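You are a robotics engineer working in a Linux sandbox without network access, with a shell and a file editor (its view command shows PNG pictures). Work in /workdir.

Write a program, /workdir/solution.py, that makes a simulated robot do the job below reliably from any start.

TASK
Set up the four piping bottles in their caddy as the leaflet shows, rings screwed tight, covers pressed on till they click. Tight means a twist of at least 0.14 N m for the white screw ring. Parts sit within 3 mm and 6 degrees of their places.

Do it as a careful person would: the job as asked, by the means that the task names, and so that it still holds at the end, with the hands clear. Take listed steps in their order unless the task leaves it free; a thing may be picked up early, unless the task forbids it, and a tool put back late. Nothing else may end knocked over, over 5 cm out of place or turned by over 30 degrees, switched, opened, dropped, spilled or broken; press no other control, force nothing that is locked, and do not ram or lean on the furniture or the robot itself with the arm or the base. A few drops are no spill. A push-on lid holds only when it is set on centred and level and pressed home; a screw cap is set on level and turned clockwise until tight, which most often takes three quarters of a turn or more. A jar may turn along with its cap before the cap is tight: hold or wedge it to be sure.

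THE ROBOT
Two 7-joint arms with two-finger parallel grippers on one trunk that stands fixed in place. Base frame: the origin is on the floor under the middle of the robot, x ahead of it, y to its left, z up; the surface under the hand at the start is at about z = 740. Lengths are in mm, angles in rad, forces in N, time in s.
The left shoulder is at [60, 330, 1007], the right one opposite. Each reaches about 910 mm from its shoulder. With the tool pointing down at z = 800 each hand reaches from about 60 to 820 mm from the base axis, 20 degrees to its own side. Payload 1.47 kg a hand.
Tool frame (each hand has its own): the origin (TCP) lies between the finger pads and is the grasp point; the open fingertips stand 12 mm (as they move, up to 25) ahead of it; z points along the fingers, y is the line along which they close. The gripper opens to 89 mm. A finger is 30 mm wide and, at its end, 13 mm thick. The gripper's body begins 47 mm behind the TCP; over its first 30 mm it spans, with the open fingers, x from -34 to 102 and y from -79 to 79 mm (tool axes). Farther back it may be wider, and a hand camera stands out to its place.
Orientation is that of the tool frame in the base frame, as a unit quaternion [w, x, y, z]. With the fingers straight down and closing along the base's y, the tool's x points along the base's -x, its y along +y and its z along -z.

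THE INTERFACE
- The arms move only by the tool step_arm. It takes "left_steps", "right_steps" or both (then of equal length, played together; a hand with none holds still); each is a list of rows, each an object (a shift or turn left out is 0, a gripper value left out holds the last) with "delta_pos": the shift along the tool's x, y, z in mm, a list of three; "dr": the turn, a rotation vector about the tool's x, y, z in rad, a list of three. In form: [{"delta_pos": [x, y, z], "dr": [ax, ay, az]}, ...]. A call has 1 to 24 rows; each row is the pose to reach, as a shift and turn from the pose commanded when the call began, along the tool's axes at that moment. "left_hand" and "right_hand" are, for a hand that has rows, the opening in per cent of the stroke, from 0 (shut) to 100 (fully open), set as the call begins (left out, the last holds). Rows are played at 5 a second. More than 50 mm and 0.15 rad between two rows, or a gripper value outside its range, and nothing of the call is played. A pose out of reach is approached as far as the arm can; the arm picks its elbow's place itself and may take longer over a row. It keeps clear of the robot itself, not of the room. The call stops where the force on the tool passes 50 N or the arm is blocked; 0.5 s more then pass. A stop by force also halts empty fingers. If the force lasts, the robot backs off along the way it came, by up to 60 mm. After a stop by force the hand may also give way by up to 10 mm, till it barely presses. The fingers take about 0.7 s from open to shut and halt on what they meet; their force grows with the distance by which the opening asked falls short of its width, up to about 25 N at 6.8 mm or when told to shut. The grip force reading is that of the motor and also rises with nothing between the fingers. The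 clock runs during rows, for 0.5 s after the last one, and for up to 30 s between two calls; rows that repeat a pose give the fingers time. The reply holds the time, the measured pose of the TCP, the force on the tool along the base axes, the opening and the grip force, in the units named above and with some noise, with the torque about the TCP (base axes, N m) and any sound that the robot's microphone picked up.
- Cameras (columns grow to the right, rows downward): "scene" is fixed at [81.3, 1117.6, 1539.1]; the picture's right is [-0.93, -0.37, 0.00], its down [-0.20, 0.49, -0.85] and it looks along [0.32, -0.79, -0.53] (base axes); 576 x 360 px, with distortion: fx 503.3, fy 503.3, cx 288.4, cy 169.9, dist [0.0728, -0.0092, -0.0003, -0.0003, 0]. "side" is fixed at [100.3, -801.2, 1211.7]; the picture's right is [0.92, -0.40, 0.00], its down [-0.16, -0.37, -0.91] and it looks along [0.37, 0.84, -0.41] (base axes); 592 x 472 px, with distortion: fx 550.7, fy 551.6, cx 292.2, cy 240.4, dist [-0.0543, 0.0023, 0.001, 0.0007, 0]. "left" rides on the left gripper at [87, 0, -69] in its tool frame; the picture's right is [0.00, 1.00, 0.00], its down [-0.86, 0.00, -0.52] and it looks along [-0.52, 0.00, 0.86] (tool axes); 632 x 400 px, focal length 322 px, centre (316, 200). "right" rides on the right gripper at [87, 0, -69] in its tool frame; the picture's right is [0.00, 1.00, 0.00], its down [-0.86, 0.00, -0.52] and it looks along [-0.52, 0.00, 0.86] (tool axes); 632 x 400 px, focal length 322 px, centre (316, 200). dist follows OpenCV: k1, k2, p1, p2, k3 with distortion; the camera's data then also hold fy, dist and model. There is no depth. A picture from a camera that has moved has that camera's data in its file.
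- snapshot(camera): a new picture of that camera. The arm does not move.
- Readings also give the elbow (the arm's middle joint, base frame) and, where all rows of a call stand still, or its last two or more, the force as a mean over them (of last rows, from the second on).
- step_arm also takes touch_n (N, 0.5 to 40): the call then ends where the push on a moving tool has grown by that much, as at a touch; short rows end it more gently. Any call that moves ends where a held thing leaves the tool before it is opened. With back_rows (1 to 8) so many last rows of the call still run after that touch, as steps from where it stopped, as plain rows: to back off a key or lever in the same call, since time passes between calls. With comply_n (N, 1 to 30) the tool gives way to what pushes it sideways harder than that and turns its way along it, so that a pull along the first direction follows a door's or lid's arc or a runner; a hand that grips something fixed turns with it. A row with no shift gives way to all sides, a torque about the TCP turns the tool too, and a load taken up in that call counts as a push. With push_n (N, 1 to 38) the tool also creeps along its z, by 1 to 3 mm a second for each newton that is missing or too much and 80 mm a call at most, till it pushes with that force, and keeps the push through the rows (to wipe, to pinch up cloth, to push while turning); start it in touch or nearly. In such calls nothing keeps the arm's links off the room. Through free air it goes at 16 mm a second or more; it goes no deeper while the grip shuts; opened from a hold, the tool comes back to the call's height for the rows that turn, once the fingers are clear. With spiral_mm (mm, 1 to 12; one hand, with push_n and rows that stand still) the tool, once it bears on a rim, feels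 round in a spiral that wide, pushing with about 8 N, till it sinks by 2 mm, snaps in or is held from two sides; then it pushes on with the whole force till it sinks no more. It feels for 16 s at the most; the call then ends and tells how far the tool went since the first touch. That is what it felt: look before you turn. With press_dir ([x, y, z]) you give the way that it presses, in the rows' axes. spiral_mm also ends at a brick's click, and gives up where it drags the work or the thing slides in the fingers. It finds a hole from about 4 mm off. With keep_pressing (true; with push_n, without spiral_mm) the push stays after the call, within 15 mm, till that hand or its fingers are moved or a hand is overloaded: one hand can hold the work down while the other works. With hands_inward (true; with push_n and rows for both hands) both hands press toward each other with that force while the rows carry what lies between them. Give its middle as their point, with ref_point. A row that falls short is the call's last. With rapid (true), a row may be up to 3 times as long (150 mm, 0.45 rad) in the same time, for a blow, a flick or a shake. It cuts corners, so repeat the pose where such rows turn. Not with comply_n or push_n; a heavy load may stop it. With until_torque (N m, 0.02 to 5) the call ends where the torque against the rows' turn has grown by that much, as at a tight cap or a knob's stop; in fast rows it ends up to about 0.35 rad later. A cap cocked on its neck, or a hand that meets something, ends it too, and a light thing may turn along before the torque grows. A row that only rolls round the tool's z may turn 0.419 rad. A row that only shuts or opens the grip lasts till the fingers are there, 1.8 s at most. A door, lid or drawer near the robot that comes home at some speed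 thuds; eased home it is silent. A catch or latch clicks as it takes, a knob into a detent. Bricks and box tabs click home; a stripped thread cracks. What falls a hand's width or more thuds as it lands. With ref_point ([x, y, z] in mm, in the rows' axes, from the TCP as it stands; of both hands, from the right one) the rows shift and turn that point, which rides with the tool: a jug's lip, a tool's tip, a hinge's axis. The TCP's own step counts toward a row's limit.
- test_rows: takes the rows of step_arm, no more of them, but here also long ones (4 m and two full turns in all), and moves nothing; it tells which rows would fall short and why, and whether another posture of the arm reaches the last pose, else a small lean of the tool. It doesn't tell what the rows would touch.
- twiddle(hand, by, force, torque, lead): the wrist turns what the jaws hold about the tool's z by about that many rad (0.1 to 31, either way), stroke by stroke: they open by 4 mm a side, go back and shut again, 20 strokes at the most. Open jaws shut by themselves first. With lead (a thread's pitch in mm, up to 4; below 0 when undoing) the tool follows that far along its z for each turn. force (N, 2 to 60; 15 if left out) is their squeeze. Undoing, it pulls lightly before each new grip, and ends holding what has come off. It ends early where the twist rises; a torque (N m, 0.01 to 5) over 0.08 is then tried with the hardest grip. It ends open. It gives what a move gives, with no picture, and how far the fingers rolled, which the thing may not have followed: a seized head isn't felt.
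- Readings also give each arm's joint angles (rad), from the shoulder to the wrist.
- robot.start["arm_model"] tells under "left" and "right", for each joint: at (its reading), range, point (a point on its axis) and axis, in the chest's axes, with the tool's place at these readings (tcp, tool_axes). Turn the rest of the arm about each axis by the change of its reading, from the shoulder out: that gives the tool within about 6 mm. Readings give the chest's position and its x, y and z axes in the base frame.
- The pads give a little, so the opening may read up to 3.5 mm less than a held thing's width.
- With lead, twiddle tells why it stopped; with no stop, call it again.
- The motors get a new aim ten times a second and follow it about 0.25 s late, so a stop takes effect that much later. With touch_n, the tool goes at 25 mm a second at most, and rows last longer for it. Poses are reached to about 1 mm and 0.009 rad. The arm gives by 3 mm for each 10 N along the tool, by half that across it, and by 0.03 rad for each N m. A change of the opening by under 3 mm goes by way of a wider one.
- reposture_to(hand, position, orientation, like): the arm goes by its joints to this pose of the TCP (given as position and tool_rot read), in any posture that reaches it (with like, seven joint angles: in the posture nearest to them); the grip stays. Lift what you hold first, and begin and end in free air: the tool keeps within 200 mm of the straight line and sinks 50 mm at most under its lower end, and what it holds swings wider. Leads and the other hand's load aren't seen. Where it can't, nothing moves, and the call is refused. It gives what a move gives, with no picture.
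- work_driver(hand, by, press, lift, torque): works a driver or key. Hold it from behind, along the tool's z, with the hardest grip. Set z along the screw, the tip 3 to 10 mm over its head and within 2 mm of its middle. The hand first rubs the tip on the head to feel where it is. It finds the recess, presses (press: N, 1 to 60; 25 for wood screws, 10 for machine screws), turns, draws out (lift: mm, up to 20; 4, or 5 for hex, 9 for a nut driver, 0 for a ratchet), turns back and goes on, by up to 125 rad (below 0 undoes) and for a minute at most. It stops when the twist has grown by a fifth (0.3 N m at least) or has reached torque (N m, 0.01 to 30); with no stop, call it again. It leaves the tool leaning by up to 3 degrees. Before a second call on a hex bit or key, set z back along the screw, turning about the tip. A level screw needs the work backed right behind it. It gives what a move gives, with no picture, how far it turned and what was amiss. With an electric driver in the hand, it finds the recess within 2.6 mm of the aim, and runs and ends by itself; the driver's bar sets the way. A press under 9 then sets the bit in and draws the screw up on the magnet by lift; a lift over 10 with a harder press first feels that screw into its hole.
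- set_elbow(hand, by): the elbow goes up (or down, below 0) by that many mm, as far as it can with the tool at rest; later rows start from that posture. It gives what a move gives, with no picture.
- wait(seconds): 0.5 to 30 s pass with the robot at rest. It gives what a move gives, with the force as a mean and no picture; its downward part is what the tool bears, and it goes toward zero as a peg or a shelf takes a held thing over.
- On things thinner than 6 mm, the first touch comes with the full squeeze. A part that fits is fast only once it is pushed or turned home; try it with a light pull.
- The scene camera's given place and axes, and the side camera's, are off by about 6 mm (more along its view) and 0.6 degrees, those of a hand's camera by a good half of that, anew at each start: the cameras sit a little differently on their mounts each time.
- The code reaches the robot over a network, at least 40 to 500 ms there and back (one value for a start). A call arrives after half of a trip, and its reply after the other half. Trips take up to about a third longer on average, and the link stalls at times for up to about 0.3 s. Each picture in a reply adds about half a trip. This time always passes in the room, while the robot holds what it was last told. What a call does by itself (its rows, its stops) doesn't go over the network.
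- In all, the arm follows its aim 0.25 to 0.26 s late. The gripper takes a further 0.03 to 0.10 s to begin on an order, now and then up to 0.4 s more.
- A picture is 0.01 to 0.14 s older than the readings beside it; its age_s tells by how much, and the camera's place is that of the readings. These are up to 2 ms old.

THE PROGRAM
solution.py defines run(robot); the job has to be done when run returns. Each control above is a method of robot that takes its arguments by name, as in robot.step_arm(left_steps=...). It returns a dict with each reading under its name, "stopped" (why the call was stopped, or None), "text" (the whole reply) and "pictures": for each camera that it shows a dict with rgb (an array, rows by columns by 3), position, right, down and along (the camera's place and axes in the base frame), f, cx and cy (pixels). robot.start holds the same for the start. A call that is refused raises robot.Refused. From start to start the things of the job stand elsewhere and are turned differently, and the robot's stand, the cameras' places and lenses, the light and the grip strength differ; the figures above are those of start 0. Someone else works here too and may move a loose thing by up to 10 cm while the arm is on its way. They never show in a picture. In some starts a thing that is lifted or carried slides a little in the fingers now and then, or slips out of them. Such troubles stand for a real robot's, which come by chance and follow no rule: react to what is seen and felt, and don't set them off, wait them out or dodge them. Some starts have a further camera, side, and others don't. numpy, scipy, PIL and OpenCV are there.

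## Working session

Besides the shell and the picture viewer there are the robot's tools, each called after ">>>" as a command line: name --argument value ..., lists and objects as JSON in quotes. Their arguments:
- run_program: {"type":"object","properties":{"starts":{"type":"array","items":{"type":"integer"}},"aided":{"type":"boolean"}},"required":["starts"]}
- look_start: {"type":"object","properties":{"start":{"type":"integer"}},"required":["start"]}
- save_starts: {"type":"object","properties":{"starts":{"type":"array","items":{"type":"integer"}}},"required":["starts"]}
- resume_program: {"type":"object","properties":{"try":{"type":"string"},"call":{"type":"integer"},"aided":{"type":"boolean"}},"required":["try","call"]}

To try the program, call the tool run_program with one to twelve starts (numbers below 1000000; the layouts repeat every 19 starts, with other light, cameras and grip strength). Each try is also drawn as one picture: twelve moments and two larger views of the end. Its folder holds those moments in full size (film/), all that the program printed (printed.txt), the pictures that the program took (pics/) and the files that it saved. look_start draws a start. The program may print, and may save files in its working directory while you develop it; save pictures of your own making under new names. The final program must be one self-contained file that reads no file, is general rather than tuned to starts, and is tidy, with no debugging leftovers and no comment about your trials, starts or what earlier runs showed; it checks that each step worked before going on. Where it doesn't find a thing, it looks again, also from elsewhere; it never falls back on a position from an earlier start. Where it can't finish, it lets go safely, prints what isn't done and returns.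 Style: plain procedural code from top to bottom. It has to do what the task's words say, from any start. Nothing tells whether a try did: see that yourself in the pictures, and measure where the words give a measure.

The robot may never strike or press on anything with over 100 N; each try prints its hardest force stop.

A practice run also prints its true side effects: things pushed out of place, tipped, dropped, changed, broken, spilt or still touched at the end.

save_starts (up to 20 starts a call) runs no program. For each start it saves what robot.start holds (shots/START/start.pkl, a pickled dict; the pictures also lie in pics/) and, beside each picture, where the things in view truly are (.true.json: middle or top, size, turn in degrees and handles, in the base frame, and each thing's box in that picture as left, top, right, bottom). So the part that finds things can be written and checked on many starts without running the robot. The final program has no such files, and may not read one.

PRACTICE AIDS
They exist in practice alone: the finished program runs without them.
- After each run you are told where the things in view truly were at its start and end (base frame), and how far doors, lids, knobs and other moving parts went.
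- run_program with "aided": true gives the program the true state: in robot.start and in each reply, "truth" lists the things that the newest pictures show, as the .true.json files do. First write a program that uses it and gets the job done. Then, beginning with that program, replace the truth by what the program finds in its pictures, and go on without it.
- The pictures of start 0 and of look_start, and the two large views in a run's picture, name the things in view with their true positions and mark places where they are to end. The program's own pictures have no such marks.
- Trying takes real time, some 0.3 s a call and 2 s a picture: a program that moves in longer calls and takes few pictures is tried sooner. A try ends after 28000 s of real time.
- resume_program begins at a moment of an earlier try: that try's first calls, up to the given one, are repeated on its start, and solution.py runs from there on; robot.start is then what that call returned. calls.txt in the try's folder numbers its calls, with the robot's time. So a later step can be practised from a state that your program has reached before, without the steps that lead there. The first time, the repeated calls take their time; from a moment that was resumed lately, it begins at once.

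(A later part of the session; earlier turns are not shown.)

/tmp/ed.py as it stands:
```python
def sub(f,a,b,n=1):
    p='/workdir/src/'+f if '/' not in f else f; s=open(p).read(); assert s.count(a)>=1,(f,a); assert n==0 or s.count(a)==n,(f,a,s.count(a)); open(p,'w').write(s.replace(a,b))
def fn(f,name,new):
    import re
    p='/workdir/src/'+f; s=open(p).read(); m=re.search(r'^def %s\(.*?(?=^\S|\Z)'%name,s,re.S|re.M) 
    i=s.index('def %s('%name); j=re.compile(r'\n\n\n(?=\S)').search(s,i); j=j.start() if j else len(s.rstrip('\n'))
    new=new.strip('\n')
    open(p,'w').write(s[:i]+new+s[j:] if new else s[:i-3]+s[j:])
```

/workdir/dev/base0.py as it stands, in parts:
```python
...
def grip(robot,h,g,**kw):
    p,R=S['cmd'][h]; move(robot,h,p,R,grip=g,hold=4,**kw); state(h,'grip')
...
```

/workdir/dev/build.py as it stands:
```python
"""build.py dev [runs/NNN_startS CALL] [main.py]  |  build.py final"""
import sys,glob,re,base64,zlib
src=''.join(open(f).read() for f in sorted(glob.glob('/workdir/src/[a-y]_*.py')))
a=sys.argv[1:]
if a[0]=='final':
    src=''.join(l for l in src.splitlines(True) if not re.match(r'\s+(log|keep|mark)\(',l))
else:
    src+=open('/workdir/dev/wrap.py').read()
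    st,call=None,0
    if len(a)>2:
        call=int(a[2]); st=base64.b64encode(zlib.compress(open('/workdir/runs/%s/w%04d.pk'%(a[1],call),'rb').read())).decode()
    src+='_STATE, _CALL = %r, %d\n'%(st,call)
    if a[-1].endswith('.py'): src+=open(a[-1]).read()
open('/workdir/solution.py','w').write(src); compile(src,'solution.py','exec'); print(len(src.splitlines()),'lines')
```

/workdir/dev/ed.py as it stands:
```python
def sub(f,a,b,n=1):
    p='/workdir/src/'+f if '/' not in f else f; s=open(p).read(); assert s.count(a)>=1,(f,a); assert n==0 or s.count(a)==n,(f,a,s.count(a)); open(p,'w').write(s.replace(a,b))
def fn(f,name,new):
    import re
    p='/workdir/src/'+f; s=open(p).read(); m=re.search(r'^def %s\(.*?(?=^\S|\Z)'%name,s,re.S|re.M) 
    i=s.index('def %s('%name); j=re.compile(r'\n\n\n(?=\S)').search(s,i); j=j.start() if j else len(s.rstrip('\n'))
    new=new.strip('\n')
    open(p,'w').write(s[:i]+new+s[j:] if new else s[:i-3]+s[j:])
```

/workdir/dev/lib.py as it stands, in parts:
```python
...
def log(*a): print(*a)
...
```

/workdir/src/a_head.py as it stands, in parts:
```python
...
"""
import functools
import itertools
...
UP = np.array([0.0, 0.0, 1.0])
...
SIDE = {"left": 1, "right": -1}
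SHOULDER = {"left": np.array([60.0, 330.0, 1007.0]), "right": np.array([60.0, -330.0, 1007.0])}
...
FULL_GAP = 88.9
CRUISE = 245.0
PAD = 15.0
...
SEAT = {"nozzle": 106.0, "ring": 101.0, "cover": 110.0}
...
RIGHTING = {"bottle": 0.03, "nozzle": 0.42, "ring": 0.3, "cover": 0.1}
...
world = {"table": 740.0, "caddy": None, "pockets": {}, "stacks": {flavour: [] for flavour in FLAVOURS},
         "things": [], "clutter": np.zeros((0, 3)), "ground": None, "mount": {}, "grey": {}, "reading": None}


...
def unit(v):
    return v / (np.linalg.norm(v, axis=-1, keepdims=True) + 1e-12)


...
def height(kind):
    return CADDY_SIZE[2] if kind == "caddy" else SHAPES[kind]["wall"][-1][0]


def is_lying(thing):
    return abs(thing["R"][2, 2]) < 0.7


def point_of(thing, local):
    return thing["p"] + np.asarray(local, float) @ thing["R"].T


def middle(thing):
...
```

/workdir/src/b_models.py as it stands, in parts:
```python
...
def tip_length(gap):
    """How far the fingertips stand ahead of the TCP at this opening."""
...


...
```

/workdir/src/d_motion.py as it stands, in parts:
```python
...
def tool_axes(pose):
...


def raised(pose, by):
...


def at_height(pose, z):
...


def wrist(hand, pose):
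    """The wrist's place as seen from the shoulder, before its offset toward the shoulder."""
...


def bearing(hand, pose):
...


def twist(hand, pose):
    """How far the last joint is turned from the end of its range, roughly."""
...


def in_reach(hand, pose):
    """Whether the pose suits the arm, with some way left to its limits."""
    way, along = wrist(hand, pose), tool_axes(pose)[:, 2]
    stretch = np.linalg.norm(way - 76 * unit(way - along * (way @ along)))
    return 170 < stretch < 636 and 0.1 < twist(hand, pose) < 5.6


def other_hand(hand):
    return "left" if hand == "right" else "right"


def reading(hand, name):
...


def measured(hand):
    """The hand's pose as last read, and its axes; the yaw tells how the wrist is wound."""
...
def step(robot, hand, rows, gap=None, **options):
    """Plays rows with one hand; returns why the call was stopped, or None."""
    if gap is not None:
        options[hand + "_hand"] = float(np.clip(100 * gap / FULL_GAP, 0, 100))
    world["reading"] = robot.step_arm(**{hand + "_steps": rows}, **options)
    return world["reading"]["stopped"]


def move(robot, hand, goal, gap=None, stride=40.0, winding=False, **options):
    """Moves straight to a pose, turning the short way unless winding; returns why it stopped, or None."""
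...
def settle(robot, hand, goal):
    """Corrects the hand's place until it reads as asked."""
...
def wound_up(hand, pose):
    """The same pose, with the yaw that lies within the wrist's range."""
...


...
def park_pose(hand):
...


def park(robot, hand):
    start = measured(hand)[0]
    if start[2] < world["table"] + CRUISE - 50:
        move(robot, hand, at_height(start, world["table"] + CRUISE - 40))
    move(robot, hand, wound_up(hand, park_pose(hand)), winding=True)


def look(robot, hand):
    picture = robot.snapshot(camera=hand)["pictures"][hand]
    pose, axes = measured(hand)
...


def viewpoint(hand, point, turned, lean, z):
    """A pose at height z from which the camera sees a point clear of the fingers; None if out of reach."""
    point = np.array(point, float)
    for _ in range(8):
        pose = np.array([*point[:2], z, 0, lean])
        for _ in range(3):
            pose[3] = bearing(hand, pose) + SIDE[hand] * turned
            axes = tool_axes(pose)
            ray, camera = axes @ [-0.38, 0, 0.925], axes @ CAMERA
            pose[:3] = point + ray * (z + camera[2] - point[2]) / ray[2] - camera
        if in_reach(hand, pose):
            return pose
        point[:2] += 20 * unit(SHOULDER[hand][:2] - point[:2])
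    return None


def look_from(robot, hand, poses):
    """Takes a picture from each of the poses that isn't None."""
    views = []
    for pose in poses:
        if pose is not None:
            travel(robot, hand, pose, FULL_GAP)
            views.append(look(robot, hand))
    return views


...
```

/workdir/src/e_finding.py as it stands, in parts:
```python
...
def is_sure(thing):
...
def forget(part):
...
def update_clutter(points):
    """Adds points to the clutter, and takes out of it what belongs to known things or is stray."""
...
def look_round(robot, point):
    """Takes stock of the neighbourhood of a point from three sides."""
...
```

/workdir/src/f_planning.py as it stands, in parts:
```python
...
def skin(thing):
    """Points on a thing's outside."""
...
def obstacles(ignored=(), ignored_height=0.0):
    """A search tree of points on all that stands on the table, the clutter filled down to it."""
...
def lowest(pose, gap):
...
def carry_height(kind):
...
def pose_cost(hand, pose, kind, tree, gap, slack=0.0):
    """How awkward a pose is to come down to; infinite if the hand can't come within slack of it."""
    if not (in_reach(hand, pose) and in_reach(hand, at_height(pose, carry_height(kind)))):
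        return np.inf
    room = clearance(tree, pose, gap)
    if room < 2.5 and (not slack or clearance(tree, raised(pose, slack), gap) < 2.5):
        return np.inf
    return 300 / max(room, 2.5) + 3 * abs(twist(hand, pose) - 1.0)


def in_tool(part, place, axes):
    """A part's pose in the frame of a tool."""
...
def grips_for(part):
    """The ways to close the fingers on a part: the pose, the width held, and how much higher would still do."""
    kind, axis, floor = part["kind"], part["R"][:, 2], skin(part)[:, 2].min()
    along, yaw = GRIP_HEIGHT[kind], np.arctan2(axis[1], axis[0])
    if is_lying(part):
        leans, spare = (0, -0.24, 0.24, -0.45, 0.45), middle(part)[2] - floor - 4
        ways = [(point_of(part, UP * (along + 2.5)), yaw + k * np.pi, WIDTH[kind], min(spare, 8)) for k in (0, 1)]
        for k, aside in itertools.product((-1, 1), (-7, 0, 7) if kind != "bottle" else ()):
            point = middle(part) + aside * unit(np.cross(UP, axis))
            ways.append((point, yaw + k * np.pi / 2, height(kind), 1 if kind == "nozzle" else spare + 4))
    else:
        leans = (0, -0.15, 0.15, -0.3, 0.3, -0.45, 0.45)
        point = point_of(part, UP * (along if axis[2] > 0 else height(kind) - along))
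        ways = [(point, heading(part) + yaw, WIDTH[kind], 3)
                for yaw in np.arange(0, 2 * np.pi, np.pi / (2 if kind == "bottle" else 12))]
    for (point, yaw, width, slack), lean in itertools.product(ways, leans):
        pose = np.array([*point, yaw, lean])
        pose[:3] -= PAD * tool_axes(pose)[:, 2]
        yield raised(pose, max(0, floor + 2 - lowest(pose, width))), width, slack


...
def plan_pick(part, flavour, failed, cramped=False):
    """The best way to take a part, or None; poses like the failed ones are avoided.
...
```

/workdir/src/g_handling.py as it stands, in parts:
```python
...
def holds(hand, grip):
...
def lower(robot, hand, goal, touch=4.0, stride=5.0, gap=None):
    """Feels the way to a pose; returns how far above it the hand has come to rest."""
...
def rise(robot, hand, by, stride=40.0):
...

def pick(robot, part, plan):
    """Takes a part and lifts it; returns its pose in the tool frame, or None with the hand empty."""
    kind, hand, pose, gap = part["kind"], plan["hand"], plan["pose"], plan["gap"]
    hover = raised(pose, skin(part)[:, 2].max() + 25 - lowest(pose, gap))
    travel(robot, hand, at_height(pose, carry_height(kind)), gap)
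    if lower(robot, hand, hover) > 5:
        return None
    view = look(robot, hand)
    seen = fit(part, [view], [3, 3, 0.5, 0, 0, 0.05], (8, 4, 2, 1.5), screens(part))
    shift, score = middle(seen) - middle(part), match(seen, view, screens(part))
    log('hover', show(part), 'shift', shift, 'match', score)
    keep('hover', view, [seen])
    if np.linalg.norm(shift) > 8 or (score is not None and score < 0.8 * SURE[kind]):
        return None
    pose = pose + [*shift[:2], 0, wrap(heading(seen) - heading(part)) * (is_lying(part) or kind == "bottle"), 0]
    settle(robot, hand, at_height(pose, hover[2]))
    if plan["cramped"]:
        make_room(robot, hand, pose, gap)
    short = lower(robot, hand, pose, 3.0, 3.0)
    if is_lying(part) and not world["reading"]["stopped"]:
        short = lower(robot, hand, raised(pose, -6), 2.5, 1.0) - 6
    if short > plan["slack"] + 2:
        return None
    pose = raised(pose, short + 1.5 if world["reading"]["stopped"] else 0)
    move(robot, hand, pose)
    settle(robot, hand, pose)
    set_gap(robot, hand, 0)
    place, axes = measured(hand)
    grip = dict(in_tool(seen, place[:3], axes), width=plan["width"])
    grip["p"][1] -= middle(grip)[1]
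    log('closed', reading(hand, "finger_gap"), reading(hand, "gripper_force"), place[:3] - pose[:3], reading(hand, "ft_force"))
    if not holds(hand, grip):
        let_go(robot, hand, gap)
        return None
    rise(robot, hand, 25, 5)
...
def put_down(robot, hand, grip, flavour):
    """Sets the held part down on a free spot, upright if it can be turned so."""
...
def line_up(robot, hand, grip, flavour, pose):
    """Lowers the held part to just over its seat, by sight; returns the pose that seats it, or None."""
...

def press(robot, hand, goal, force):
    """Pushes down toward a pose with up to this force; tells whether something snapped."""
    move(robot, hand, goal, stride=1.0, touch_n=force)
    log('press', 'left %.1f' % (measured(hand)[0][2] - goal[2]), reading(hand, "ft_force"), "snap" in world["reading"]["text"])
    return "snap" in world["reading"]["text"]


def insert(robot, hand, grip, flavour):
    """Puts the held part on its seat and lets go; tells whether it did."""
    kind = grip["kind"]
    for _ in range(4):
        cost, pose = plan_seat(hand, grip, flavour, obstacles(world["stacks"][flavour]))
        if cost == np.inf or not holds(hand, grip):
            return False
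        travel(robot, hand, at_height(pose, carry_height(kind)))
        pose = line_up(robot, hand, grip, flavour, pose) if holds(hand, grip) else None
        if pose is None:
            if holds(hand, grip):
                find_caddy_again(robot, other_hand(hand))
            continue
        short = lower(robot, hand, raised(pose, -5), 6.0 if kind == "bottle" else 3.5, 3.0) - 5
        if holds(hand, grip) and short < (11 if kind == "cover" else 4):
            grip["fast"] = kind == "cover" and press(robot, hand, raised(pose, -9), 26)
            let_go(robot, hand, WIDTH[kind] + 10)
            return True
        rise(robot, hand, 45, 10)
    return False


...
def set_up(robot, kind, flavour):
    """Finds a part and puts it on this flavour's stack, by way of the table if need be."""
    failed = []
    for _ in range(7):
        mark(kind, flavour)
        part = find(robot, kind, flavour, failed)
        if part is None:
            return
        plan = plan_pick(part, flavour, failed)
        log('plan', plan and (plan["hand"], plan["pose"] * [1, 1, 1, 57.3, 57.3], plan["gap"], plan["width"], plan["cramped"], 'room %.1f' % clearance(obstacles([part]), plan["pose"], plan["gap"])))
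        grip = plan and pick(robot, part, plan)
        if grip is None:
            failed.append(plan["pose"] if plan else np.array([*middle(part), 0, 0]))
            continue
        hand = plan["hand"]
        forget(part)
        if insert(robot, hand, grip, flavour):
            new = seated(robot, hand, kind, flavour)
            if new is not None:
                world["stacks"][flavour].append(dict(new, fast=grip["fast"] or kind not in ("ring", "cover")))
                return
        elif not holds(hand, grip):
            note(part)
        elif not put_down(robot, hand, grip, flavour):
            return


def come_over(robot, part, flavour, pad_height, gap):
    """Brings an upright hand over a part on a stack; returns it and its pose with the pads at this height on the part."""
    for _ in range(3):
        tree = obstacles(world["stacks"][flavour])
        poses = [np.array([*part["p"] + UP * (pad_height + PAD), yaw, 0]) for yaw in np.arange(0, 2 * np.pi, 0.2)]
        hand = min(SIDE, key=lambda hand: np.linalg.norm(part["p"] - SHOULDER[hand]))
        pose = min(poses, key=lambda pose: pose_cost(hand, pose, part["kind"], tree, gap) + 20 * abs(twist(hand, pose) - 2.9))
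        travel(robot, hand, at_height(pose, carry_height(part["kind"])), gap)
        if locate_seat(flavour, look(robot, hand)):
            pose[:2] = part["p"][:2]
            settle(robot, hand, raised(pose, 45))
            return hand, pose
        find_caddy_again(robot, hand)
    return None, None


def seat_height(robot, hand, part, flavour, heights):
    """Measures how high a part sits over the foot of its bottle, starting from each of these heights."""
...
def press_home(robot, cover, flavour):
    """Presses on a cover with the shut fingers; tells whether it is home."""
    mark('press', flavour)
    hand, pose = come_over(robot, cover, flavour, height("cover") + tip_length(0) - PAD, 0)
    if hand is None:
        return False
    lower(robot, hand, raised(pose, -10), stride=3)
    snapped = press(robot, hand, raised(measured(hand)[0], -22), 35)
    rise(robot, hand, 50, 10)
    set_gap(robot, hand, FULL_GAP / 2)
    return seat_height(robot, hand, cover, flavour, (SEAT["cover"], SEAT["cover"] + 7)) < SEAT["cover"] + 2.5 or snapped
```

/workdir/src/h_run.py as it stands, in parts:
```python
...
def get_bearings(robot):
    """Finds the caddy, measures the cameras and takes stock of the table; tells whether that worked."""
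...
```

```bash
cd /workdir; cat > /tmp/e2.py <<'EOF'
exec(open('/workdir/dev/ed.py').read())
D,E,F,G,H='d_motion.py','e_finding.py','f_planning.py','g_handling.py','h_run.py'
sub('a_head.py','''"ground": None, "mount": {}, "grey": {}, "reading": None}''','''"ground": None, "mount": {}, "grey": {},
         "reading": None, "snaps": 0}''')
fn(D,'in_reach','''
def in_reach(hand, pose):
    """Whether the pose suits the arm, with some way left to its limits and to both arms' pedestals."""
    way, along = wrist(hand, pose), tool_axes(pose)[:, 2]
    stretch = np.linalg.norm(way - 76 * unit(way - along * (way @ along)))
    spots = np.array([pose[:3], way + SHOULDER[hand]])
    own, other = (np.linalg.norm((spots - SHOULDER[name])[:, :2], axis=1).min() for name in (hand, other_hand(hand)))
    return stretch < 636 and own > 165 and other > 230 and 0.1 < twist(hand, pose) < 5.6
''')
sub(D,'''    world["reading"] = robot.step_arm(**{hand + "_steps": rows}, **options)
''','''    world["reading"] = robot.step_arm(**{hand + "_steps": rows}, **options)
    world["snaps"] += "snap" in world["reading"]["text"]
''')
fn(D,'travel','''
def straighten(robot, hand):
    """Swings a strayed elbow back over the line from shoulder to wrist, where the joints have most play."""
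    joints, pose = reading(hand, "joint angles"), measured(hand)[0]
    if abs(joints[2]) < 0.6:
        return
    if abs(joints[2]) > 1.0:
        move(robot, hand, raised(pose, 45))
    like = [-SIDE[hand] * bearing(hand, pose), 0, 0, joints[3], 0, joints[5], twist(hand, pose) - 2.9]
    with contextlib.suppress(robot.Refused):
        world["reading"] = robot.reposture_to(hand=hand, position=reading(hand, "position"),
                                              orientation=reading(hand, "tool_rot"), like=list(map(float, like)))
    log('straighten', hand, joints[:3], reading(hand, "joint angles")[:3])
''')
fn(D,'cross','''
def is_over(hand, pose):
    return np.linalg.norm((measured(hand)[0] - pose)[:2]) < 25


def cross(robot, hand, goal, gap=None):
    """Goes up clear of the things on the table and across to a pose; tells whether it got there."""
    for _ in range(2):
        start = measured(hand)[0]
        safe = min(goal[2], world["table"] + CRUISE - 25)
        if start[2] < safe - 10:
            move(robot, hand, at_height(start, safe))
        straighten(robot, hand)
        stopped = move(robot, hand, wound_up(hand, goal), gap, winding=True)
        if stopped or is_over(hand, goal):
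            break
    if not stopped:
        straighten(robot, hand)
    log('cross', hand, goal, stopped) if not is_over(hand, goal) else 0
    return is_over(hand, goal)
''')
fn(D,'park','''
def park(robot, hand):
    return is_over(hand, park_pose(hand)) or cross(robot, hand, park_pose(hand))


def travel(robot, hand, goal, gap=None):
    """Goes to a pose with the other hand out of the way; tells whether it got there."""
    return park(robot, other_hand(hand)) and cross(robot, hand, goal, gap)
''')
sub(D,'''        point[:2] += 20 * unit(SHOULDER[hand][:2] - point[:2])''','''        point[:2] += 20 * unit(SHOULDER[hand][:2] + (350, 0) - point[:2])''')
sub(D,'''        if pose is not None:
            travel(robot, hand, pose, FULL_GAP)
            views.append(look(robot, hand))
    return views''','''        if pose is not None and travel(robot, hand, pose, FULL_GAP):
            views.append(look(robot, hand))
    return views''')
sub('a_head.py','import functools','import contextlib\nimport functools')
sub(F,'''(-7, 0, 7) if kind != "bottle" else ()):''','''(-7, 0, 7) if kind in ("ring", "cover") else ()):''')
sub(F,'''height(kind), 1 if kind == "nozzle" else spare + 4))''','''height(kind), spare + 4))''')
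sub(G,'''    travel(robot, hand, at_height(pose, carry_height(kind)), gap)
    if lower(robot, hand, hover) > 5:''','''    if not travel(robot, hand, at_height(pose, carry_height(kind)), gap) or lower(robot, hand, hover) > 5:''')
sub(G,'''    short = lower(robot, hand, pose, 3.0, 3.0)
    if is_lying(part) and not world["reading"]["stopped"]:
        short = lower(robot, hand, raised(pose, -6), 2.5, 1.0) - 6
    if short > plan["slack"] + 2:
        return None
    pose = raised(pose, short + 1.5 if world["reading"]["stopped"] else 0)
    move(robot, hand, pose)
    settle(robot, hand, pose)
''','''    pose = straddle(robot, hand, pose, plan, is_lying(part))
    if pose is None:
        return None
''')
sub(G,'''def pick(robot, part, plan):''','''def straddle(robot, hand, pose, plan, to_ground):
    """Feels the open fingers down both sides of a part; returns the pose to shut them at, or None."""
    for gap in plan["gap"] + np.array([0, 6, 12]):
        short = lower(robot, hand, pose, 3.0, 3.0, gap)
        if to_ground and not world["reading"]["stopped"]:
            short = lower(robot, hand, raised(pose, -6), 2.5, 1.0) - 6
        if short < 0.5 or not world["reading"]["stopped"] or gap > plan["gap"] + 10:
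            break
        rise(robot, hand, 3)
    if short > plan["slack"] + 2:
        return None
    if world["reading"]["stopped"]:
        pose = raised(pose, short + 0.5 + tip_length(plan["width"]) - tip_length(gap))
    move(robot, hand, pose)
    settle(robot, hand, pose)
    return pose


def pick(robot, part, plan):''')
fn(G,'press','''
def press(robot, hand, goal, force):
    """Pushes slowly down toward a pose with up to this force."""
    move(robot, hand, goal, stride=1.0, touch_n=force)
    log('press', 'left %.1f' % (measured(hand)[0][2] - goal[2]), reading(hand, "ft_force"), world["snaps"])
''')
sub(G,'''        travel(robot, hand, at_height(pose, carry_height(kind)))
        pose = line_up(robot, hand, grip, flavour, pose) if holds(hand, grip) else None
''','''        if not travel(robot, hand, at_height(pose, carry_height(kind))) or not holds(hand, grip):
            return False
        pose, snaps = line_up(robot, hand, grip, flavour, pose), world["snaps"]
''')
sub(G,'''            grip["fast"] = kind == "cover" and press(robot, hand, raised(pose, -9), 26)
''','''            if kind == "cover":
                press(robot, hand, raised(pose, -13), 24)
            grip["fast"] = kind != "ring" and (kind != "cover" or world["snaps"] > snaps)
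''')
sub(G,'''fast=grip["fast"] or kind not in ("ring", "cover")))''','''fast=grip["fast"]))''')
sub(G,'''        travel(robot, hand, at_height(pose, carry_height(part["kind"])), gap)
        if locate_seat''','''        if not travel(robot, hand, at_height(pose, carry_height(part["kind"])), gap):
            break
        if locate_seat''')
sub(G,'''    lower(robot, hand, raised(pose, -10), stride=3)
    snapped = press(robot, hand, raised(measured(hand)[0], -22), 35)
''','''    snaps = world["snaps"]
    lower(robot, hand, raised(pose, -10), stride=3)
    press(robot, hand, raised(measured(hand)[0], -22), 25)
''')
sub(G,'''    return seat_height(robot, hand, cover, flavour, (SEAT["cover"], SEAT["cover"] + 7)) < SEAT["cover"] + 2.5 or snapped''',
'''    seat = seat_height(robot, hand, cover, flavour, (SEAT["cover"], SEAT["cover"] + 7))
    return world["snaps"] > snaps or seat < SEAT["cover"] + 2.5''')
EOF
python3 /tmp/e2.py; python3 dev/build.py dev;  awk '{n=substr($1,2)+0; if(n>=334&&n<=343) print}' runs/017_start70/moves.txt | cut -c1-200;  awk '{n=substr($1,2)+0; if(n>=765&&n<=768) print}' runs/017_start60/moves.txt | cut -c1-200; cat dev/lib.py | head -40
```

```text
1576 lines
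#334 p92 [  625] step_arm right [ 533.  -167.2  958.8] F [0.2, 1.1, -0.9] gap 21.9 {} []
#335 p92 [  628] step_arm right [ 500.6 -245.1  959.7] F [0.5, 0.2, 0.1] gap 21.9 {} []
#336 p92 [  630] step_arm right [ 503.  -244.6  821.5] F [-0.6, 0.1, -0.2] gap 21.9 {} []
#337 p92 [  633] step_arm right [ 499.3 -245.   776. ] F [-0.4, -0.2, 0.1] gap 21.9 {'touch_n': 4.0} []
#338 p92 [  634] step_arm right [ 499.9 -245.2  775.3] F [-0.7, -0.6, 0.9] gap 21.9 {'touch_n': 2.5} ['stopped in row 3 (right hand): the force on the tool changed by as muc']
#339 p92 [  636] step_arm right [ 499.9 -245.4  775.4] F [0.6, -0.2, 0.4] gap 40.2 {'right_hand': 44.43194600674915} []
#340 p92 [  638] step_arm right [ 500.6 -258.8  781.3] F [0.4, 0.3, -0.2] gap 40.2 {} []
#341 p92 [  640] step_arm right [ 500.  -259.5  850.9] F [-0.5, -1.1, -0.2] gap 40.2 {} []
#342 p92 [  641] step_arm right [ 500.7 -246.1  959.1] F [0.1, 0.7, 0.6] gap 40.2 {} []
#343 p92 [  644] step_arm right [ 501.5 -244.   960.3] F [1.9, 0.7, 0.3] gap 40.2 {} []
#765 p193 [ 1880] step_arm left [567.3  92.1 916.3] F [-0.8, 0.6, 0.1] gap 0.0 {'touch_n': 4.0} ['stopped in row 18 (left hand): the force on the tool changed by as muc']
#766 p193 [ 1885] step_arm left [569.3  91.3 916.5] F [-7.8, 4.0, 29.4] gap 0.0 {'touch_n': 35} []
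#767 p193 [ 1888] step_arm left [571.9  91.1 917.6] F [-1.1, 0.9, 3.6] gap 0.0 {'touch_n': 35} ['stops so far: 1, the hardest at 51 N', 'stopped in row 16 (left hand): the force on the tool passed its
#768 p193 [ 1890] step_arm left [572.1  91.5 965.6] F [-0.7, 0.0, 0.1] gap 0.0 {} ['stops so far: 1, the hardest at 51 N']
import glob,pickle,json,os,sys,time
for f in sorted(glob.glob('/workdir/src/[a-y]_*.py')): exec(compile(open(f).read(),f,'exec'))
np.set_printoptions(precision=2,suppress=True,linewidth=200)
sys.path.insert(0,'/workdir/dev')
from mont import mont
from tools import truth
def qR(q): return Rotation.from_quat([q[1],q[2],q[3],q[0]]).as_matrix()
def loadv(f):
    d=pickle.load(open(f,'rb')); h=d['cam']; r=d['read']
    if 'jpg' in d: d['rgb']=cv2.imdecode(d.pop('jpg'),1)
    v=make_view(d,h,np.array(r[h+'_position'],float),qR(r[h+'_tool_rot']),r[h+'_finger_gap']); v['rgb']=d['rgb']; v['file']=f; v['truth']=d.get('truth'); v['raw']=d
    return v
def loadvs(pat): return [loadv(f) for f in sorted(glob.glob('/workdir/runs/'+pat))]
def T(kind,x,y,z,yaw=0,**k): return dict(kind=kind,p=np.array([x,y,z],float),R=turn([0,0,np.radians(yaw)]),**k)
def overlay(v,things,sc=4,box=None,others=(),size=None):
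    px=np.vstack([expected_edges(t,v,others)[1] for t in things]+[np.zeros((0,2))])
    if box is None:
        c=project(v,middle(things[0])) if len(px)==0 else (px.min(0)+px.max(0))/2
        hw=int(max(20,0 if len(px)==0 else np.ptp(px,axis=0).max()/2+10)); box=(int(c[0])-hw,int(c[1])-hw,2*hw,2*hw)
    if size: sc=size/box[2]
    M=np.array([[sc,0,-box[0]*sc],[0,sc,-box[1]*sc]],float)
    im=cv2.warpAffine(np.ascontiguousarray(v['rgb'][...,::-1]),M,(int(box[2]*sc),int(box[3]*sc)),flags=cv2.INTER_CUBIC)
    for p in px: cv2.circle(im,tuple(np.round((p-box[:2])*sc).astype(int).tolist()),1,(255,0,0),-1)
    return im
def label(im,s,y=12): cv2.putText(im,s,(2,y),0,0.4,(0,0,255),1); return im
def log(*a): print(*a)
def keep(*a): pass
def mark(*a): pass
def show(t):
    return '%s%s%s%.2f(%.0f,%.0f,%.0f)' % (t['kind'][0], 'ULD'[int(round(np.degrees(np.arccos(np.clip(t['R'][2, 2], -1, 1))) / 90))], (t.get('flavour') or '')[:2], t.get('score', 0), *middle(t))
def setw(run,call):
    f=max((f for f in glob.glob('/workdir/runs/%s/w*.pk'%run) if int(f[-7:-3])<=call)); world.update(pickle.load(open(f,'rb')))
def pv(run,*ns): return [loadv(glob.glob('/workdir/runs/%s/s%03d_*.pkl'%(run,n))[0]) for n in ns]
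def kept(run,n,tag='*'): return [(f.split('_')[-1][:-3],)+pickle.load(open(f,'rb')) for f in sorted(glob.glob('/workdir/runs/%s/k%03d_%s.pk'%(run,n,tag)))]
```

```bash
cd /workdir; cat > /tmp/e3.py <<'EOF'
exec(open('/workdir/dev/ed.py').read())
G='g_handling.py'
sub(G,'stride=1.0, touch_n=force','stride=1.2, touch_n=force')
sub(G,'raised(pose, -13), 24)','raised(pose, -15), 24)')
EOF
python3 /tmp/e3.py
cat > dev/main_lying.py <<'EOF'
def _MAIN(robot):
    global grips_for, righting_lean
    world["reading"] = robot.start
    get_bearings(robot)
    RIGHTING["nozzle"] = 0.75
    gf, rl = grips_for, righting_lean
    ns = [t for t in world["things"] if t["kind"] == "nozzle" and is_sure(t)]
    def room(t): return obstacles([t]).query(middle(t))[0] + 100 * is_lying(t) * (t["p"][1] > -500)
    at = middle(max(ns, key=room))
    combos = list(itertools.product((0.0, -0.12, -0.24), (0, -3)))
    k = int(abs(reading("left", "position")[0]) * 10) % 6
    last = None
    while _tm.time() - _T0 < 2300:
        look_round(robot, at)
        ns = [t for t in world["things"] if t["kind"] == "nozzle" and t["score"] > 0.33 and np.linalg.norm(middle(t) - at) < 110]
        if not ns: log('RESULT lost'); break
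        part = min(ns, key=lambda t: np.linalg.norm(middle(t) - at)); part["score"] = 0.5; update_clutter(np.zeros((0, 3)))
        if last: log('RESULT', last, 'lying' if is_lying(part) else 'UP', 'moved %.0f' % np.linalg.norm((middle(part) - at)[:2]))
        last = None
        lean, off = combos[k % 6] if is_lying(part) else (0.45, 0)
        def grips_for(p):
            axis = p["R"][:, 2]; floor = skin(p)[:, 2].min()
            if not is_lying(p):
                yield from (g for g in gf(p) if abs(g[0][4] - lean) < 1e-6); return
            for kk in (0, 1):
                pose = np.array([*point_of(p, UP * (17.5 + off)), np.arctan2(axis[1], axis[0]) + kk * np.pi, lean])
                pose[:3] -= PAD * tool_axes(pose)[:, 2]
                if rl(in_tool(p, pose[:3], tool_axes(pose)), lean) is not None:
                    yield raised(pose, max(0, floor + 2 - lowest(pose, 19.5))), 19.5, 3.8
        righting_lean = rl if is_lying(part) else (lambda *a: -0.6)
        plan = plan_pick(part, "toffee", [])
        if not plan: log('RESULT no plan'); k += 1; continue
        log('plan', plan["hand"], plan["pose"] * [1, 1, 1, 57.3, 57.3], plan["gap"], plan["cramped"])
        grip = pick(robot, part, plan); at = middle(part)
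        if is_lying(part): k += 1
        if grip is None:
            log('RESULT', (lean, off), 'NOGRIP'); continue
        forget(part)
        if not put_down(robot, plan["hand"], grip, "toffee"): log('RESULT no put'); break
        at = middle(world["things"][-1]); last = (lean, off) if is_lying(part) else None
EOF
python3 dev/build.py dev dev/main_lying.py
```

```text
1616 lines
```

>>> run_program --starts '[57,58,60,65,69,70,75]'

```text
start 57: the program ran to its end; ended at 1538 s after 1111 calls; force stops 0; side effects: none; picture: runs/019_start57/film.png
truly, at the start (base frame, mm): bottle caddy middle [404.0, 111.0, 761.0], turned 89.0 degrees; toffee bottle middle [638.0, -55.0, 798.0], turned -138.0 degrees; steel star nozzle middle [665.0, -273.0, 748.0], turned -171.0 degrees; chocolate bottle middle [418.0, 433.0, 798.0], turned -113.0 degrees; steel star nozzle middle [438.0, -309.0, 760.0], turned 25.0 degrees; raspberry bottle middle [642.0, 140.0, 798.0], turned 156.0 degrees; steel star nozzle middle [325.0, -17.0, 756.0], turned 9.0 degrees; pistachio bottle middle [350.0, 327.0, 798.0], turned 94.0 degrees; steel star nozzle middle [567.0, 22.0, 756.0], turned 61.0 degrees; white screw ring middle [362.0, -95.0, 749.0], turned 80.0 degrees; orange tip cover middle [439.0, -90.0, 757.0], turned -10.0 degrees; white screw ring middle [486.0, -18.0, 749.0], turned -172.0 degrees; brown tip cover middle [665.0, -188.0, 757.0], turned -26.0 degrees; white screw ring middle [447.0, -377.0, 749.0], turned -179.0 degrees; pink tip cover middle [592.0, -378.0, 757.0], turned -92.0 degrees; white screw ring middle [569.0, -77.0, 749.0], turned -115.0 degrees
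truly, at the end (base frame, mm): bottle caddy middle [404.0, 111.0, 761.0], turned 89.0 degrees; toffee bottle middle [638.0, -55.0, 798.0], turned -138.0 degrees; steel star nozzle middle [665.0, -273.0, 748.0], turned -171.0 degrees; chocolate bottle middle [418.0, 433.0, 798.0], turned -113.0 degrees; steel star nozzle middle [438.0, -309.0, 760.0], turned 25.0 degrees; raspberry bottle middle [642.0, 140.0, 798.0], turned 156.0 degrees; steel star nozzle middle [325.0, -17.0, 756.0], turned 9.0 degrees; pistachio bottle middle [350.0, 327.0, 798.0], turned 94.0 degrees; steel star nozzle middle [567.0, 22.0, 756.0], turned 61.0 degrees; white screw ring middle [362.0, -95.0, 749.0], turned 80.0 degrees; orange tip cover middle [439.0, -90.0, 757.0], turned -10.0 degrees; white screw ring middle [486.0, -18.0, 749.0], turned -172.0 degrees; brown tip cover middle [665.0, -188.0, 757.0], turned -26.0 degrees; white screw ring middle [447.0, -377.0, 749.0], turned -179.0 degrees; pink tip cover middle [592.0, -378.0, 757.0], turned -92.0 degrees; white screw ring middle [569.0, -77.0, 749.0], turned -115.0 degrees

start 58: the program ran to its end; ended at 241 s after 134 calls; force stops 0; side effects: none; picture: runs/019_start58/film.png
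truly, at the start (base frame, mm): bottle caddy middle [450.0, 140.0, 761.0], turned 73.0 degrees; toffee bottle middle [454.0, -133.0, 798.0], turned -175.0 degrees; steel star nozzle middle [593.0, -203.0, 756.0], turned 86.0 degrees; chocolate bottle middle [664.0, 91.0, 798.0], turned -163.0 degrees; steel star nozzle middle [589.0, -158.0, 756.0], turned 152.0 degrees; raspberry bottle middle [589.0, -1.0, 798.0], turned 16.0 degrees; steel star nozzle middle [488.0, -295.0, 752.0], turned -57.0 degrees; pistachio bottle middle [667.0, 229.0, 798.0], turned -64.0 degrees; steel star nozzle middle [422.0, -373.0, 760.0], turned -170.0 degrees; white screw ring middle [431.0, -53.0, 749.0], turned -2.0 degrees; orange tip cover middle [564.0, -68.0, 757.0], turned -153.0 degrees; white screw ring middle [748.0, -354.0, 749.0], turned 149.0 degrees; brown tip cover middle [623.0, -74.0, 757.0], turned 162.0 degrees; white screw ring middle [469.0, -492.0, 749.0], turned 141.0 degrees; pink tip cover middle [789.0, -416.0, 757.0], turned 98.0 degrees; white screw ring middle [375.0, -138.0, 749.0], turned -103.0 degrees
truly, at the end (base frame, mm): bottle caddy middle [450.0, 140.0, 761.0], turned 73.0 degrees; toffee bottle middle [454.0, -133.0, 798.0], turned -175.0 degrees; steel star nozzle middle [593.0, -203.0, 756.0], turned 86.0 degrees; chocolate bottle middle [664.0, 91.0, 798.0], turned -163.0 degrees; steel star nozzle middle [589.0, -158.0, 756.0], turned 152.0 degrees; raspberry bottle middle [589.0, -1.0, 798.0], turned 16.0 degrees; steel star nozzle middle [424.0, -218.0, 751.0], turned 7.0 degrees; pistachio bottle middle [667.0, 229.0, 798.0], turned -64.0 degrees; steel star nozzle middle [422.0, -373.0, 760.0], turned -170.0 degrees; white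 screw ring middle [431.0, -53.0, 749.0], turned -2.0 degrees; orange tip cover middle [564.0, -68.0, 757.0], turned -153.0 degrees; white screw ring middle [748.0, -354.0, 749.0], turned 149.0 degrees; brown tip cover middle [623.0, -74.0, 757.0], turned 162.0 degrees; white screw ring middle [469.0, -492.0, 749.0], turned 141.0 degrees; pink tip cover middle [789.0, -416.0, 757.0], turned 98.0 degrees; white screw ring middle [375.0, -138.0, 749.0], turned -103.0 degrees

start 60: the program crashed; ended at 171 s after 88 calls; force stops 0; side effects: none; picture: runs/019_start60/film.png
truly, at the start (base frame, mm): bottle caddy middle [530.0, 92.0, 761.0], turned -1.0 degrees; toffee bottle middle [652.0, -167.0, 798.0], turned -110.0 degrees; steel star nozzle middle [442.0, -339.0, 760.0], turned -19.0 degrees; chocolate bottle middle [708.0, 246.0, 798.0], turned 174.0 degrees; steel star nozzle middle [376.0, -98.0, 756.0], turned 71.0 degrees; raspberry bottle middle [417.0, 181.0, 798.0], turned -171.0 degrees; steel star nozzle middle [511.0, 17.0, 756.0], turned -86.0 degrees; pistachio bottle middle [546.0, 317.0, 798.0], turned -113.0 degrees; steel star nozzle middle [487.0, -472.0, 748.0], turned -128.0 degrees; white screw ring middle [468.0, -44.0, 749.0], turned -58.0 degrees; orange tip cover middle [370.0, -258.0, 757.0], turned 47.0 degrees; white screw ring middle [630.0, -302.0, 753.0], turned 27.0 degrees; brown tip cover middle [627.0, -105.0, 757.0], turned 138.0 degrees; white screw ring middle [366.0, -337.0, 749.0], turned -34.0 degrees; pink tip cover middle [713.0, -129.0, 757.0], turned 147.0 degrees; white screw ring middle [495.0, -172.0, 749.0], turned 158.0 degrees
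truly, at the end (base frame, mm): bottle caddy middle [530.0, 92.0, 761.0], turned -1.0 degrees; toffee bottle middle [652.0, -167.0, 798.0], turned -110.0 degrees; steel star nozzle middle [442.0, -339.0, 760.0], turned -19.0 degrees; chocolate bottle middle [708.0, 246.0, 798.0], turned 174.0 degrees; steel star nozzle middle [376.0, -98.0, 756.0], turned 71.0 degrees; raspberry bottle middle [417.0, 181.0, 798.0], turned -171.0 degrees; steel star nozzle middle [511.0, 17.0, 756.0], turned -86.0 degrees; pistachio bottle middle [546.0, 317.0, 798.0], turned -113.0 degrees; steel star nozzle middle [487.0, -472.0, 748.0], turned -128.0 degrees; white screw ring middle [468.0, -44.0, 749.0], turned -58.0 degrees; orange tip cover middle [370.0, -258.0, 757.0], turned 47.0 degrees; white screw ring middle [630.0, -302.0, 753.0], turned 27.0 degrees; brown tip cover middle [627.0, -105.0, 757.0], turned 138.0 degrees; white screw ring middle [366.0, -337.0, 749.0], turned -34.0 degrees; pink tip cover middle [713.0, -129.0, 757.0], turned 147.0 degrees; white screw ring middle [495.0, -172.0, 749.0], turned 158.0 degrees
Traceback (most recent call last):
  File "solution.py", line 1571, in run
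    (_MAIN or _run)(robot)
    ~~~~~~~~~~~~~~~^^^^^^^
  File "solution.py", line 1607, in _MAIN
    plan = plan_pick(part, "toffee", [])
  File "solution.py", line 1128, in plan_pick
    seat_costs[hand, pose[4]] = min(plan_seat(hand, grip, flavour, seat_tree)[0], 120)
                                    ~~~~~~~~~^^^^^^^^^^^^^^^^^^^^^^^^^^^^^^^^
  File "solution.py", line 1077, in plan_seat
    poses = [seat_pose(grip, flavour, yaw) for yaw in yaws]
             ~~~~~~~~~^^^^^^^^^^^^^^^^^^^^
  File "solution.py", line 1067, in seat_pose
    pose[:3] = seat_point(grip["kind"], flavour) - tool_axes(pose) @ grip["p"]
               ~~~~~~~~~~^^^^^^^^^^^^^^^^^^^^^^^
  File "solution.py", line 1059, in seat_point
    return world["stacks"][flavour][0]["p"] + UP * SEAT[kind]
           ~~~~~~~~~~~~~~~~~~~~~~~~^^^
IndexError: list index out of range

start 65: the program ran to its end; ended at 1707 s after 660 calls; force stops 0; side effects: none; picture: runs/019_start65/film.png
truly, at the start (base frame, mm): bottle caddy middle [403.0, 18.0, 761.0], turned -90.0 degrees; toffee bottle middle [552.0, 264.0, 798.0], turned 104.0 degrees; steel star nozzle middle [490.0, -10.0, 756.0], turned -115.0 degrees; chocolate bottle middle [450.0, 260.0, 798.0], turned 179.0 degrees; steel star nozzle middle [382.0, -162.0, 748.0], turned 72.0 degrees; raspberry bottle middle [315.0, -122.0, 798.0], turned 161.0 degrees; steel star nozzle middle [599.0, 23.0, 756.0], turned -32.0 degrees; pistachio bottle middle [719.0, 184.0, 798.0], turned 58.0 degrees; steel star nozzle middle [600.0, -455.0, 748.0], turned 2.0 degrees; white screw ring middle [703.0, -395.0, 749.0], turned 146.0 degrees; orange tip cover middle [572.0, -27.0, 757.0], turned 46.0 degrees; white screw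 ring middle [558.0, -352.0, 753.0], turned -178.0 degrees; brown tip cover middle [539.0, -429.0, 757.0], turned -64.0 degrees; white screw ring middle [325.0, -371.0, 749.0], turned 29.0 degrees; pink tip cover middle [411.0, -279.0, 761.0], turned -122.0 degrees; white screw ring middle [502.0, -98.0, 749.0], turned -67.0 degrees
truly, at the end (base frame, mm): bottle caddy middle [403.0, 18.0, 761.0], turned -90.0 degrees; toffee bottle middle [552.0, 264.0, 798.0], turned 104.0 degrees; steel star nozzle middle [490.0, -10.0, 756.0], turned -115.0 degrees; chocolate bottle middle [450.0, 260.0, 798.0], turned 179.0 degrees; steel star nozzle middle [382.0, -162.0, 748.0], turned 72.0 degrees; raspberry bottle middle [315.0, -122.0, 798.0], turned 161.0 degrees; steel star nozzle middle [599.0, 23.0, 756.0], turned -32.0 degrees; pistachio bottle middle [719.0, 184.0, 798.0], turned 58.0 degrees; steel star nozzle middle [600.0, -455.0, 748.0], turned 2.0 degrees; white screw ring middle [703.0, -395.0, 749.0], turned 146.0 degrees; orange tip cover middle [572.0, -27.0, 757.0], turned 46.0 degrees; white screw ring middle [558.0, -352.0, 753.0], turned -178.0 degrees; brown tip cover middle [539.0, -429.0, 757.0], turned -64.0 degrees; white screw ring middle [325.0, -371.0, 749.0], turned 29.0 degrees; pink tip cover middle [411.0, -279.0, 761.0], turned -122.0 degrees; white screw ring middle [502.0, -98.0, 749.0], turned -67.0 degrees

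start 69: the program ran to its end; ended at 1570 s after 622 calls; force stops 0; side effects: none; picture: runs/019_start69/film.png
truly, at the start (base frame, mm): bottle caddy middle [400.0, 75.0, 761.0], turned -90.0 degrees; toffee bottle middle [657.0, 283.0, 798.0], turned 68.0 degrees; steel star nozzle middle [661.0, 109.0, 756.0], turned 58.0 degrees; chocolate bottle middle [504.0, 312.0, 798.0], turned -51.0 degrees; steel star nozzle middle [764.0, -242.0, 756.0], turned -66.0 degrees; raspberry bottle middle [537.0, 136.0, 798.0], turned 64.0 degrees; steel star nozzle middle [532.0, -99.0, 748.0], turned 6.0 degrees; pistachio bottle middle [569.0, 218.0, 798.0], turned -158.0 degrees; steel star nozzle middle [473.0, 92.0, 756.0], turned -18.0 degrees; white screw ring middle [379.0, -278.0, 753.0], turned 22.0 degrees; orange tip cover middle [585.0, -76.0, 757.0], turned -127.0 degrees; white screw ring middle [504.0, 1.0, 749.0], turned -12.0 degrees; brown tip cover middle [430.0, -171.0, 761.0], turned 30.0 degrees; white screw ring middle [325.0, 1.0, 749.0], turned 42.0 degrees; pink tip cover middle [475.0, -379.0, 757.0], turned -120.0 degrees; white screw ring middle [479.0, -68.0, 749.0], turned 21.0 degrees
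truly, at the end (base frame, mm): bottle caddy middle [400.0, 75.0, 761.0], turned -90.0 degrees; toffee bottle middle [657.0, 283.0, 798.0], turned 68.0 degrees; steel star nozzle middle [661.0, 109.0, 756.0], turned 58.0 degrees; chocolate bottle middle [504.0, 312.0, 798.0], turned -51.0 degrees; steel star nozzle middle [764.0, -242.0, 756.0], turned -66.0 degrees; raspberry bottle middle [537.0, 136.0, 798.0], turned 64.0 degrees; steel star nozzle middle [594.0, 87.0, 748.0], turned 36.0 degrees; pistachio bottle middle [569.0, 218.0, 798.0], turned -158.0 degrees; steel star nozzle middle [473.0, 92.0, 756.0], turned -18.0 degrees; white screw ring middle [379.0, -278.0, 753.0], turned 22.0 degrees; orange tip cover middle [585.0, -76.0, 757.0], turned -127.0 degrees; white screw ring middle [504.0, 1.0, 749.0], turned -12.0 degrees; brown tip cover middle [430.0, -171.0, 761.0], turned 30.0 degrees; white screw ring middle [325.0, 1.0, 749.0], turned 42.0 degrees; pink tip cover middle [475.0, -379.0, 757.0], turned -120.0 degrees; white screw ring middle [479.0, -68.0, 749.0], turned 21.0 degrees

start 70: the program crashed; ended at 243 s after 122 calls; force stops 0; side effects: none; picture: runs/019_start70/film.png
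truly, at the start (base frame, mm): bottle caddy middle [423.0, 93.0, 761.0], turned -86.0 degrees; toffee bottle middle [646.0, 138.0, 798.0], turned 93.0 degrees; steel star nozzle middle [588.0, -21.0, 748.0], turned -6.0 degrees; chocolate bottle middle [577.0, 126.0, 798.0], turned 156.0 degrees; steel star nozzle middle [695.0, 4.0, 756.0], turned -166.0 degrees; raspberry bottle middle [536.0, 20.0, 798.0], turned 80.0 degrees; steel star nozzle middle [677.0, 54.0, 756.0], turned -176.0 degrees; pistachio bottle middle [498.0, 453.0, 798.0], turned 87.0 degrees; steel star nozzle middle [627.0, -20.0, 756.0], turned -79.0 degrees; white screw ring middle [491.0, -363.0, 749.0], turned 178.0 degrees; orange tip cover middle [427.0, -371.0, 757.0], turned -170.0 degrees; white screw ring middle [709.0, -171.0, 749.0], turned -99.0 degrees; brown tip cover middle [380.0, -121.0, 757.0], turned 15.0 degrees; white screw ring middle [711.0, -284.0, 749.0], turned -177.0 degrees; pink tip cover middle [383.0, -246.0, 757.0], turned 44.0 degrees; white screw ring middle [514.0, -45.0, 749.0], turned 89.0 degrees
truly, at the end (base frame, mm): bottle caddy middle [423.0, 93.0, 761.0], turned -86.0 degrees; toffee bottle middle [646.0, 138.0, 798.0], turned 93.0 degrees; steel star nozzle middle [541.0, 371.0, 756.0], turned 159.0 degrees; chocolate bottle middle [577.0, 126.0, 798.0], turned 156.0 degrees; steel star nozzle middle [695.0, 4.0, 756.0], turned -166.0 degrees; raspberry bottle middle [536.0, 20.0, 798.0], turned 80.0 degrees; steel star nozzle middle [677.0, 54.0, 756.0], turned -176.0 degrees; pistachio bottle middle [498.0, 453.0, 798.0], turned 87.0 degrees; steel star nozzle middle [627.0, -20.0, 756.0], turned -79.0 degrees; white screw ring middle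 [491.0, -363.0, 749.0], turned 178.0 degrees; orange tip cover middle [427.0, -371.0, 757.0], turned -170.0 degrees; white screw ring middle [709.0, -171.0, 749.0], turned -99.0 degrees; brown tip cover middle [380.0, -121.0, 757.0], turned 15.0 degrees; white screw ring middle [711.0, -284.0, 749.0], turned -177.0 degrees; pink tip cover middle [383.0, -246.0, 757.0], turned 44.0 degrees; white screw ring middle [514.0, -45.0, 749.0], turned 89.0 degrees
Traceback (most recent call last):
  File "solution.py", line 1571, in run
    (_MAIN or _run)(robot)
    ~~~~~~~~~~~~~~~^^^^^^^
  File "solution.py", line 1607, in _MAIN
    plan = plan_pick(part, "toffee", [])
  File "solution.py", line 1128, in plan_pick
    seat_costs[hand, pose[4]] = min(plan_seat(hand, grip, flavour, seat_tree)[0], 120)
                                    ~~~~~~~~~^^^^^^^^^^^^^^^^^^^^^^^^^^^^^^^^
  File "solution.py", line 1077, in plan_seat
    poses = [seat_pose(grip, flavour, yaw) for yaw in yaws]
             ~~~~~~~~~^^^^^^^^^^^^^^^^^^^^
  File "solution.py", line 1067, in seat_pose
    pose[:3] = seat_point(grip["kind"], flavour) - tool_axes(pose) @ grip["p"]
               ~~~~~~~~~~^^^^^^^^^^^^^^^^^^^^^^^
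  File "solution.py", line 1059, in seat_point
    return world["stacks"][flavour][0]["p"] + UP * SEAT[kind]
           ~~~~~~~~~~~~~~~~~~~~~~~~^^^
IndexError: list index out of range

start 75: the program crashed; ended at 227 s after 120 calls; force stops 0; side effects: none; picture: runs/019_start75/film.png
truly, at the start (base frame, mm): bottle caddy middle [272.0, 15.0, 761.0], turned 91.0 degrees; toffee bottle middle [392.0, 271.0, 798.0], turned -77.0 degrees; steel star nozzle middle [419.0, -12.0, 756.0], turned -5.0 degrees; chocolate bottle middle [503.0, 304.0, 798.0], turned -71.0 degrees; steel star nozzle middle [346.0, -212.0, 748.0], turned -177.0 degrees; raspberry bottle middle [434.0, 74.0, 798.0], turned -150.0 degrees; steel star nozzle middle [540.0, 125.0, 756.0], turned -112.0 degrees; pistachio bottle middle [304.0, 277.0, 798.0], turned -81.0 degrees; steel star nozzle middle [228.0, -381.0, 756.0], turned -9.0 degrees; white screw ring middle [591.0, -104.0, 749.0], turned -45.0 degrees; orange tip cover middle [596.0, -398.0, 757.0], turned -172.0 degrees; white screw ring middle [597.0, -267.0, 749.0], turned 174.0 degrees; brown tip cover middle [225.0, -185.0, 757.0], turned -90.0 degrees; white screw ring middle [253.0, -480.0, 749.0], turned 61.0 degrees; pink tip cover middle [533.0, -114.0, 757.0], turned 8.0 degrees; white screw ring middle [446.0, -115.0, 749.0], turned -152.0 degrees
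truly, at the end (base frame, mm): bottle caddy middle [272.0, 15.0, 761.0], turned 91.0 degrees; toffee bottle middle [392.0, 271.0, 798.0], turned -77.0 degrees; steel star nozzle middle [419.0, -12.0, 756.0], turned -5.0 degrees; chocolate bottle middle [503.0, 304.0, 798.0], turned -71.0 degrees; steel star nozzle middle [349.0, -310.0, 760.0], turned 159.0 degrees; raspberry bottle middle [434.0, 74.0, 798.0], turned -150.0 degrees; steel star nozzle middle [540.0, 125.0, 756.0], turned -112.0 degrees; pistachio bottle middle [304.0, 277.0, 798.0], turned -81.0 degrees; steel star nozzle middle [228.0, -381.0, 756.0], turned -9.0 degrees; white screw ring middle [591.0, -104.0, 749.0], turned -45.0 degrees; orange tip cover middle [596.0, -398.0, 757.0], turned -172.0 degrees; white screw ring middle [597.0, -267.0, 749.0], turned 174.0 degrees; brown tip cover middle [225.0, -185.0, 757.0], turned -90.0 degrees; white screw ring middle [253.0, -480.0, 749.0], turned 61.0 degrees; pink tip cover middle [533.0, -114.0, 757.0], turned 8.0 degrees; white screw ring middle [446.0, -115.0, 749.0], turned -152.0 degrees
Traceback (most recent call last):
  File "solution.py", line 1571, in run
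    (_MAIN or _run)(robot)
    ~~~~~~~~~~~~~~~^^^^^^^
  File "solution.py", line 1607, in _MAIN
    plan = plan_pick(part, "toffee", [])
  File "solution.py", line 1128, in plan_pick
    seat_costs[hand, pose[4]] = min(plan_seat(hand, grip, flavour, seat_tree)[0], 120)
                                    ~~~~~~~~~^^^^^^^^^^^^^^^^^^^^^^^^^^^^^^^^
  File "solution.py", line 1077, in plan_seat
    poses = [seat_pose(grip, flavour, yaw) for yaw in yaws]
             ~~~~~~~~~^^^^^^^^^^^^^^^^^^^^
  File "solution.py", line 1067, in seat_pose
    pose[:3] = seat_point(grip["kind"], flavour) - tool_axes(pose) @ grip["p"]
               ~~~~~~~~~~^^^^^^^^^^^^^^^^^^^^^^^
  File "solution.py", line 1059, in seat_point
    return world["stacks"][flavour][0]["p"] + UP * SEAT[kind]
           ~~~~~~~~~~~~~~~~~~~~~~~~^^^
IndexError: list index out of range
```

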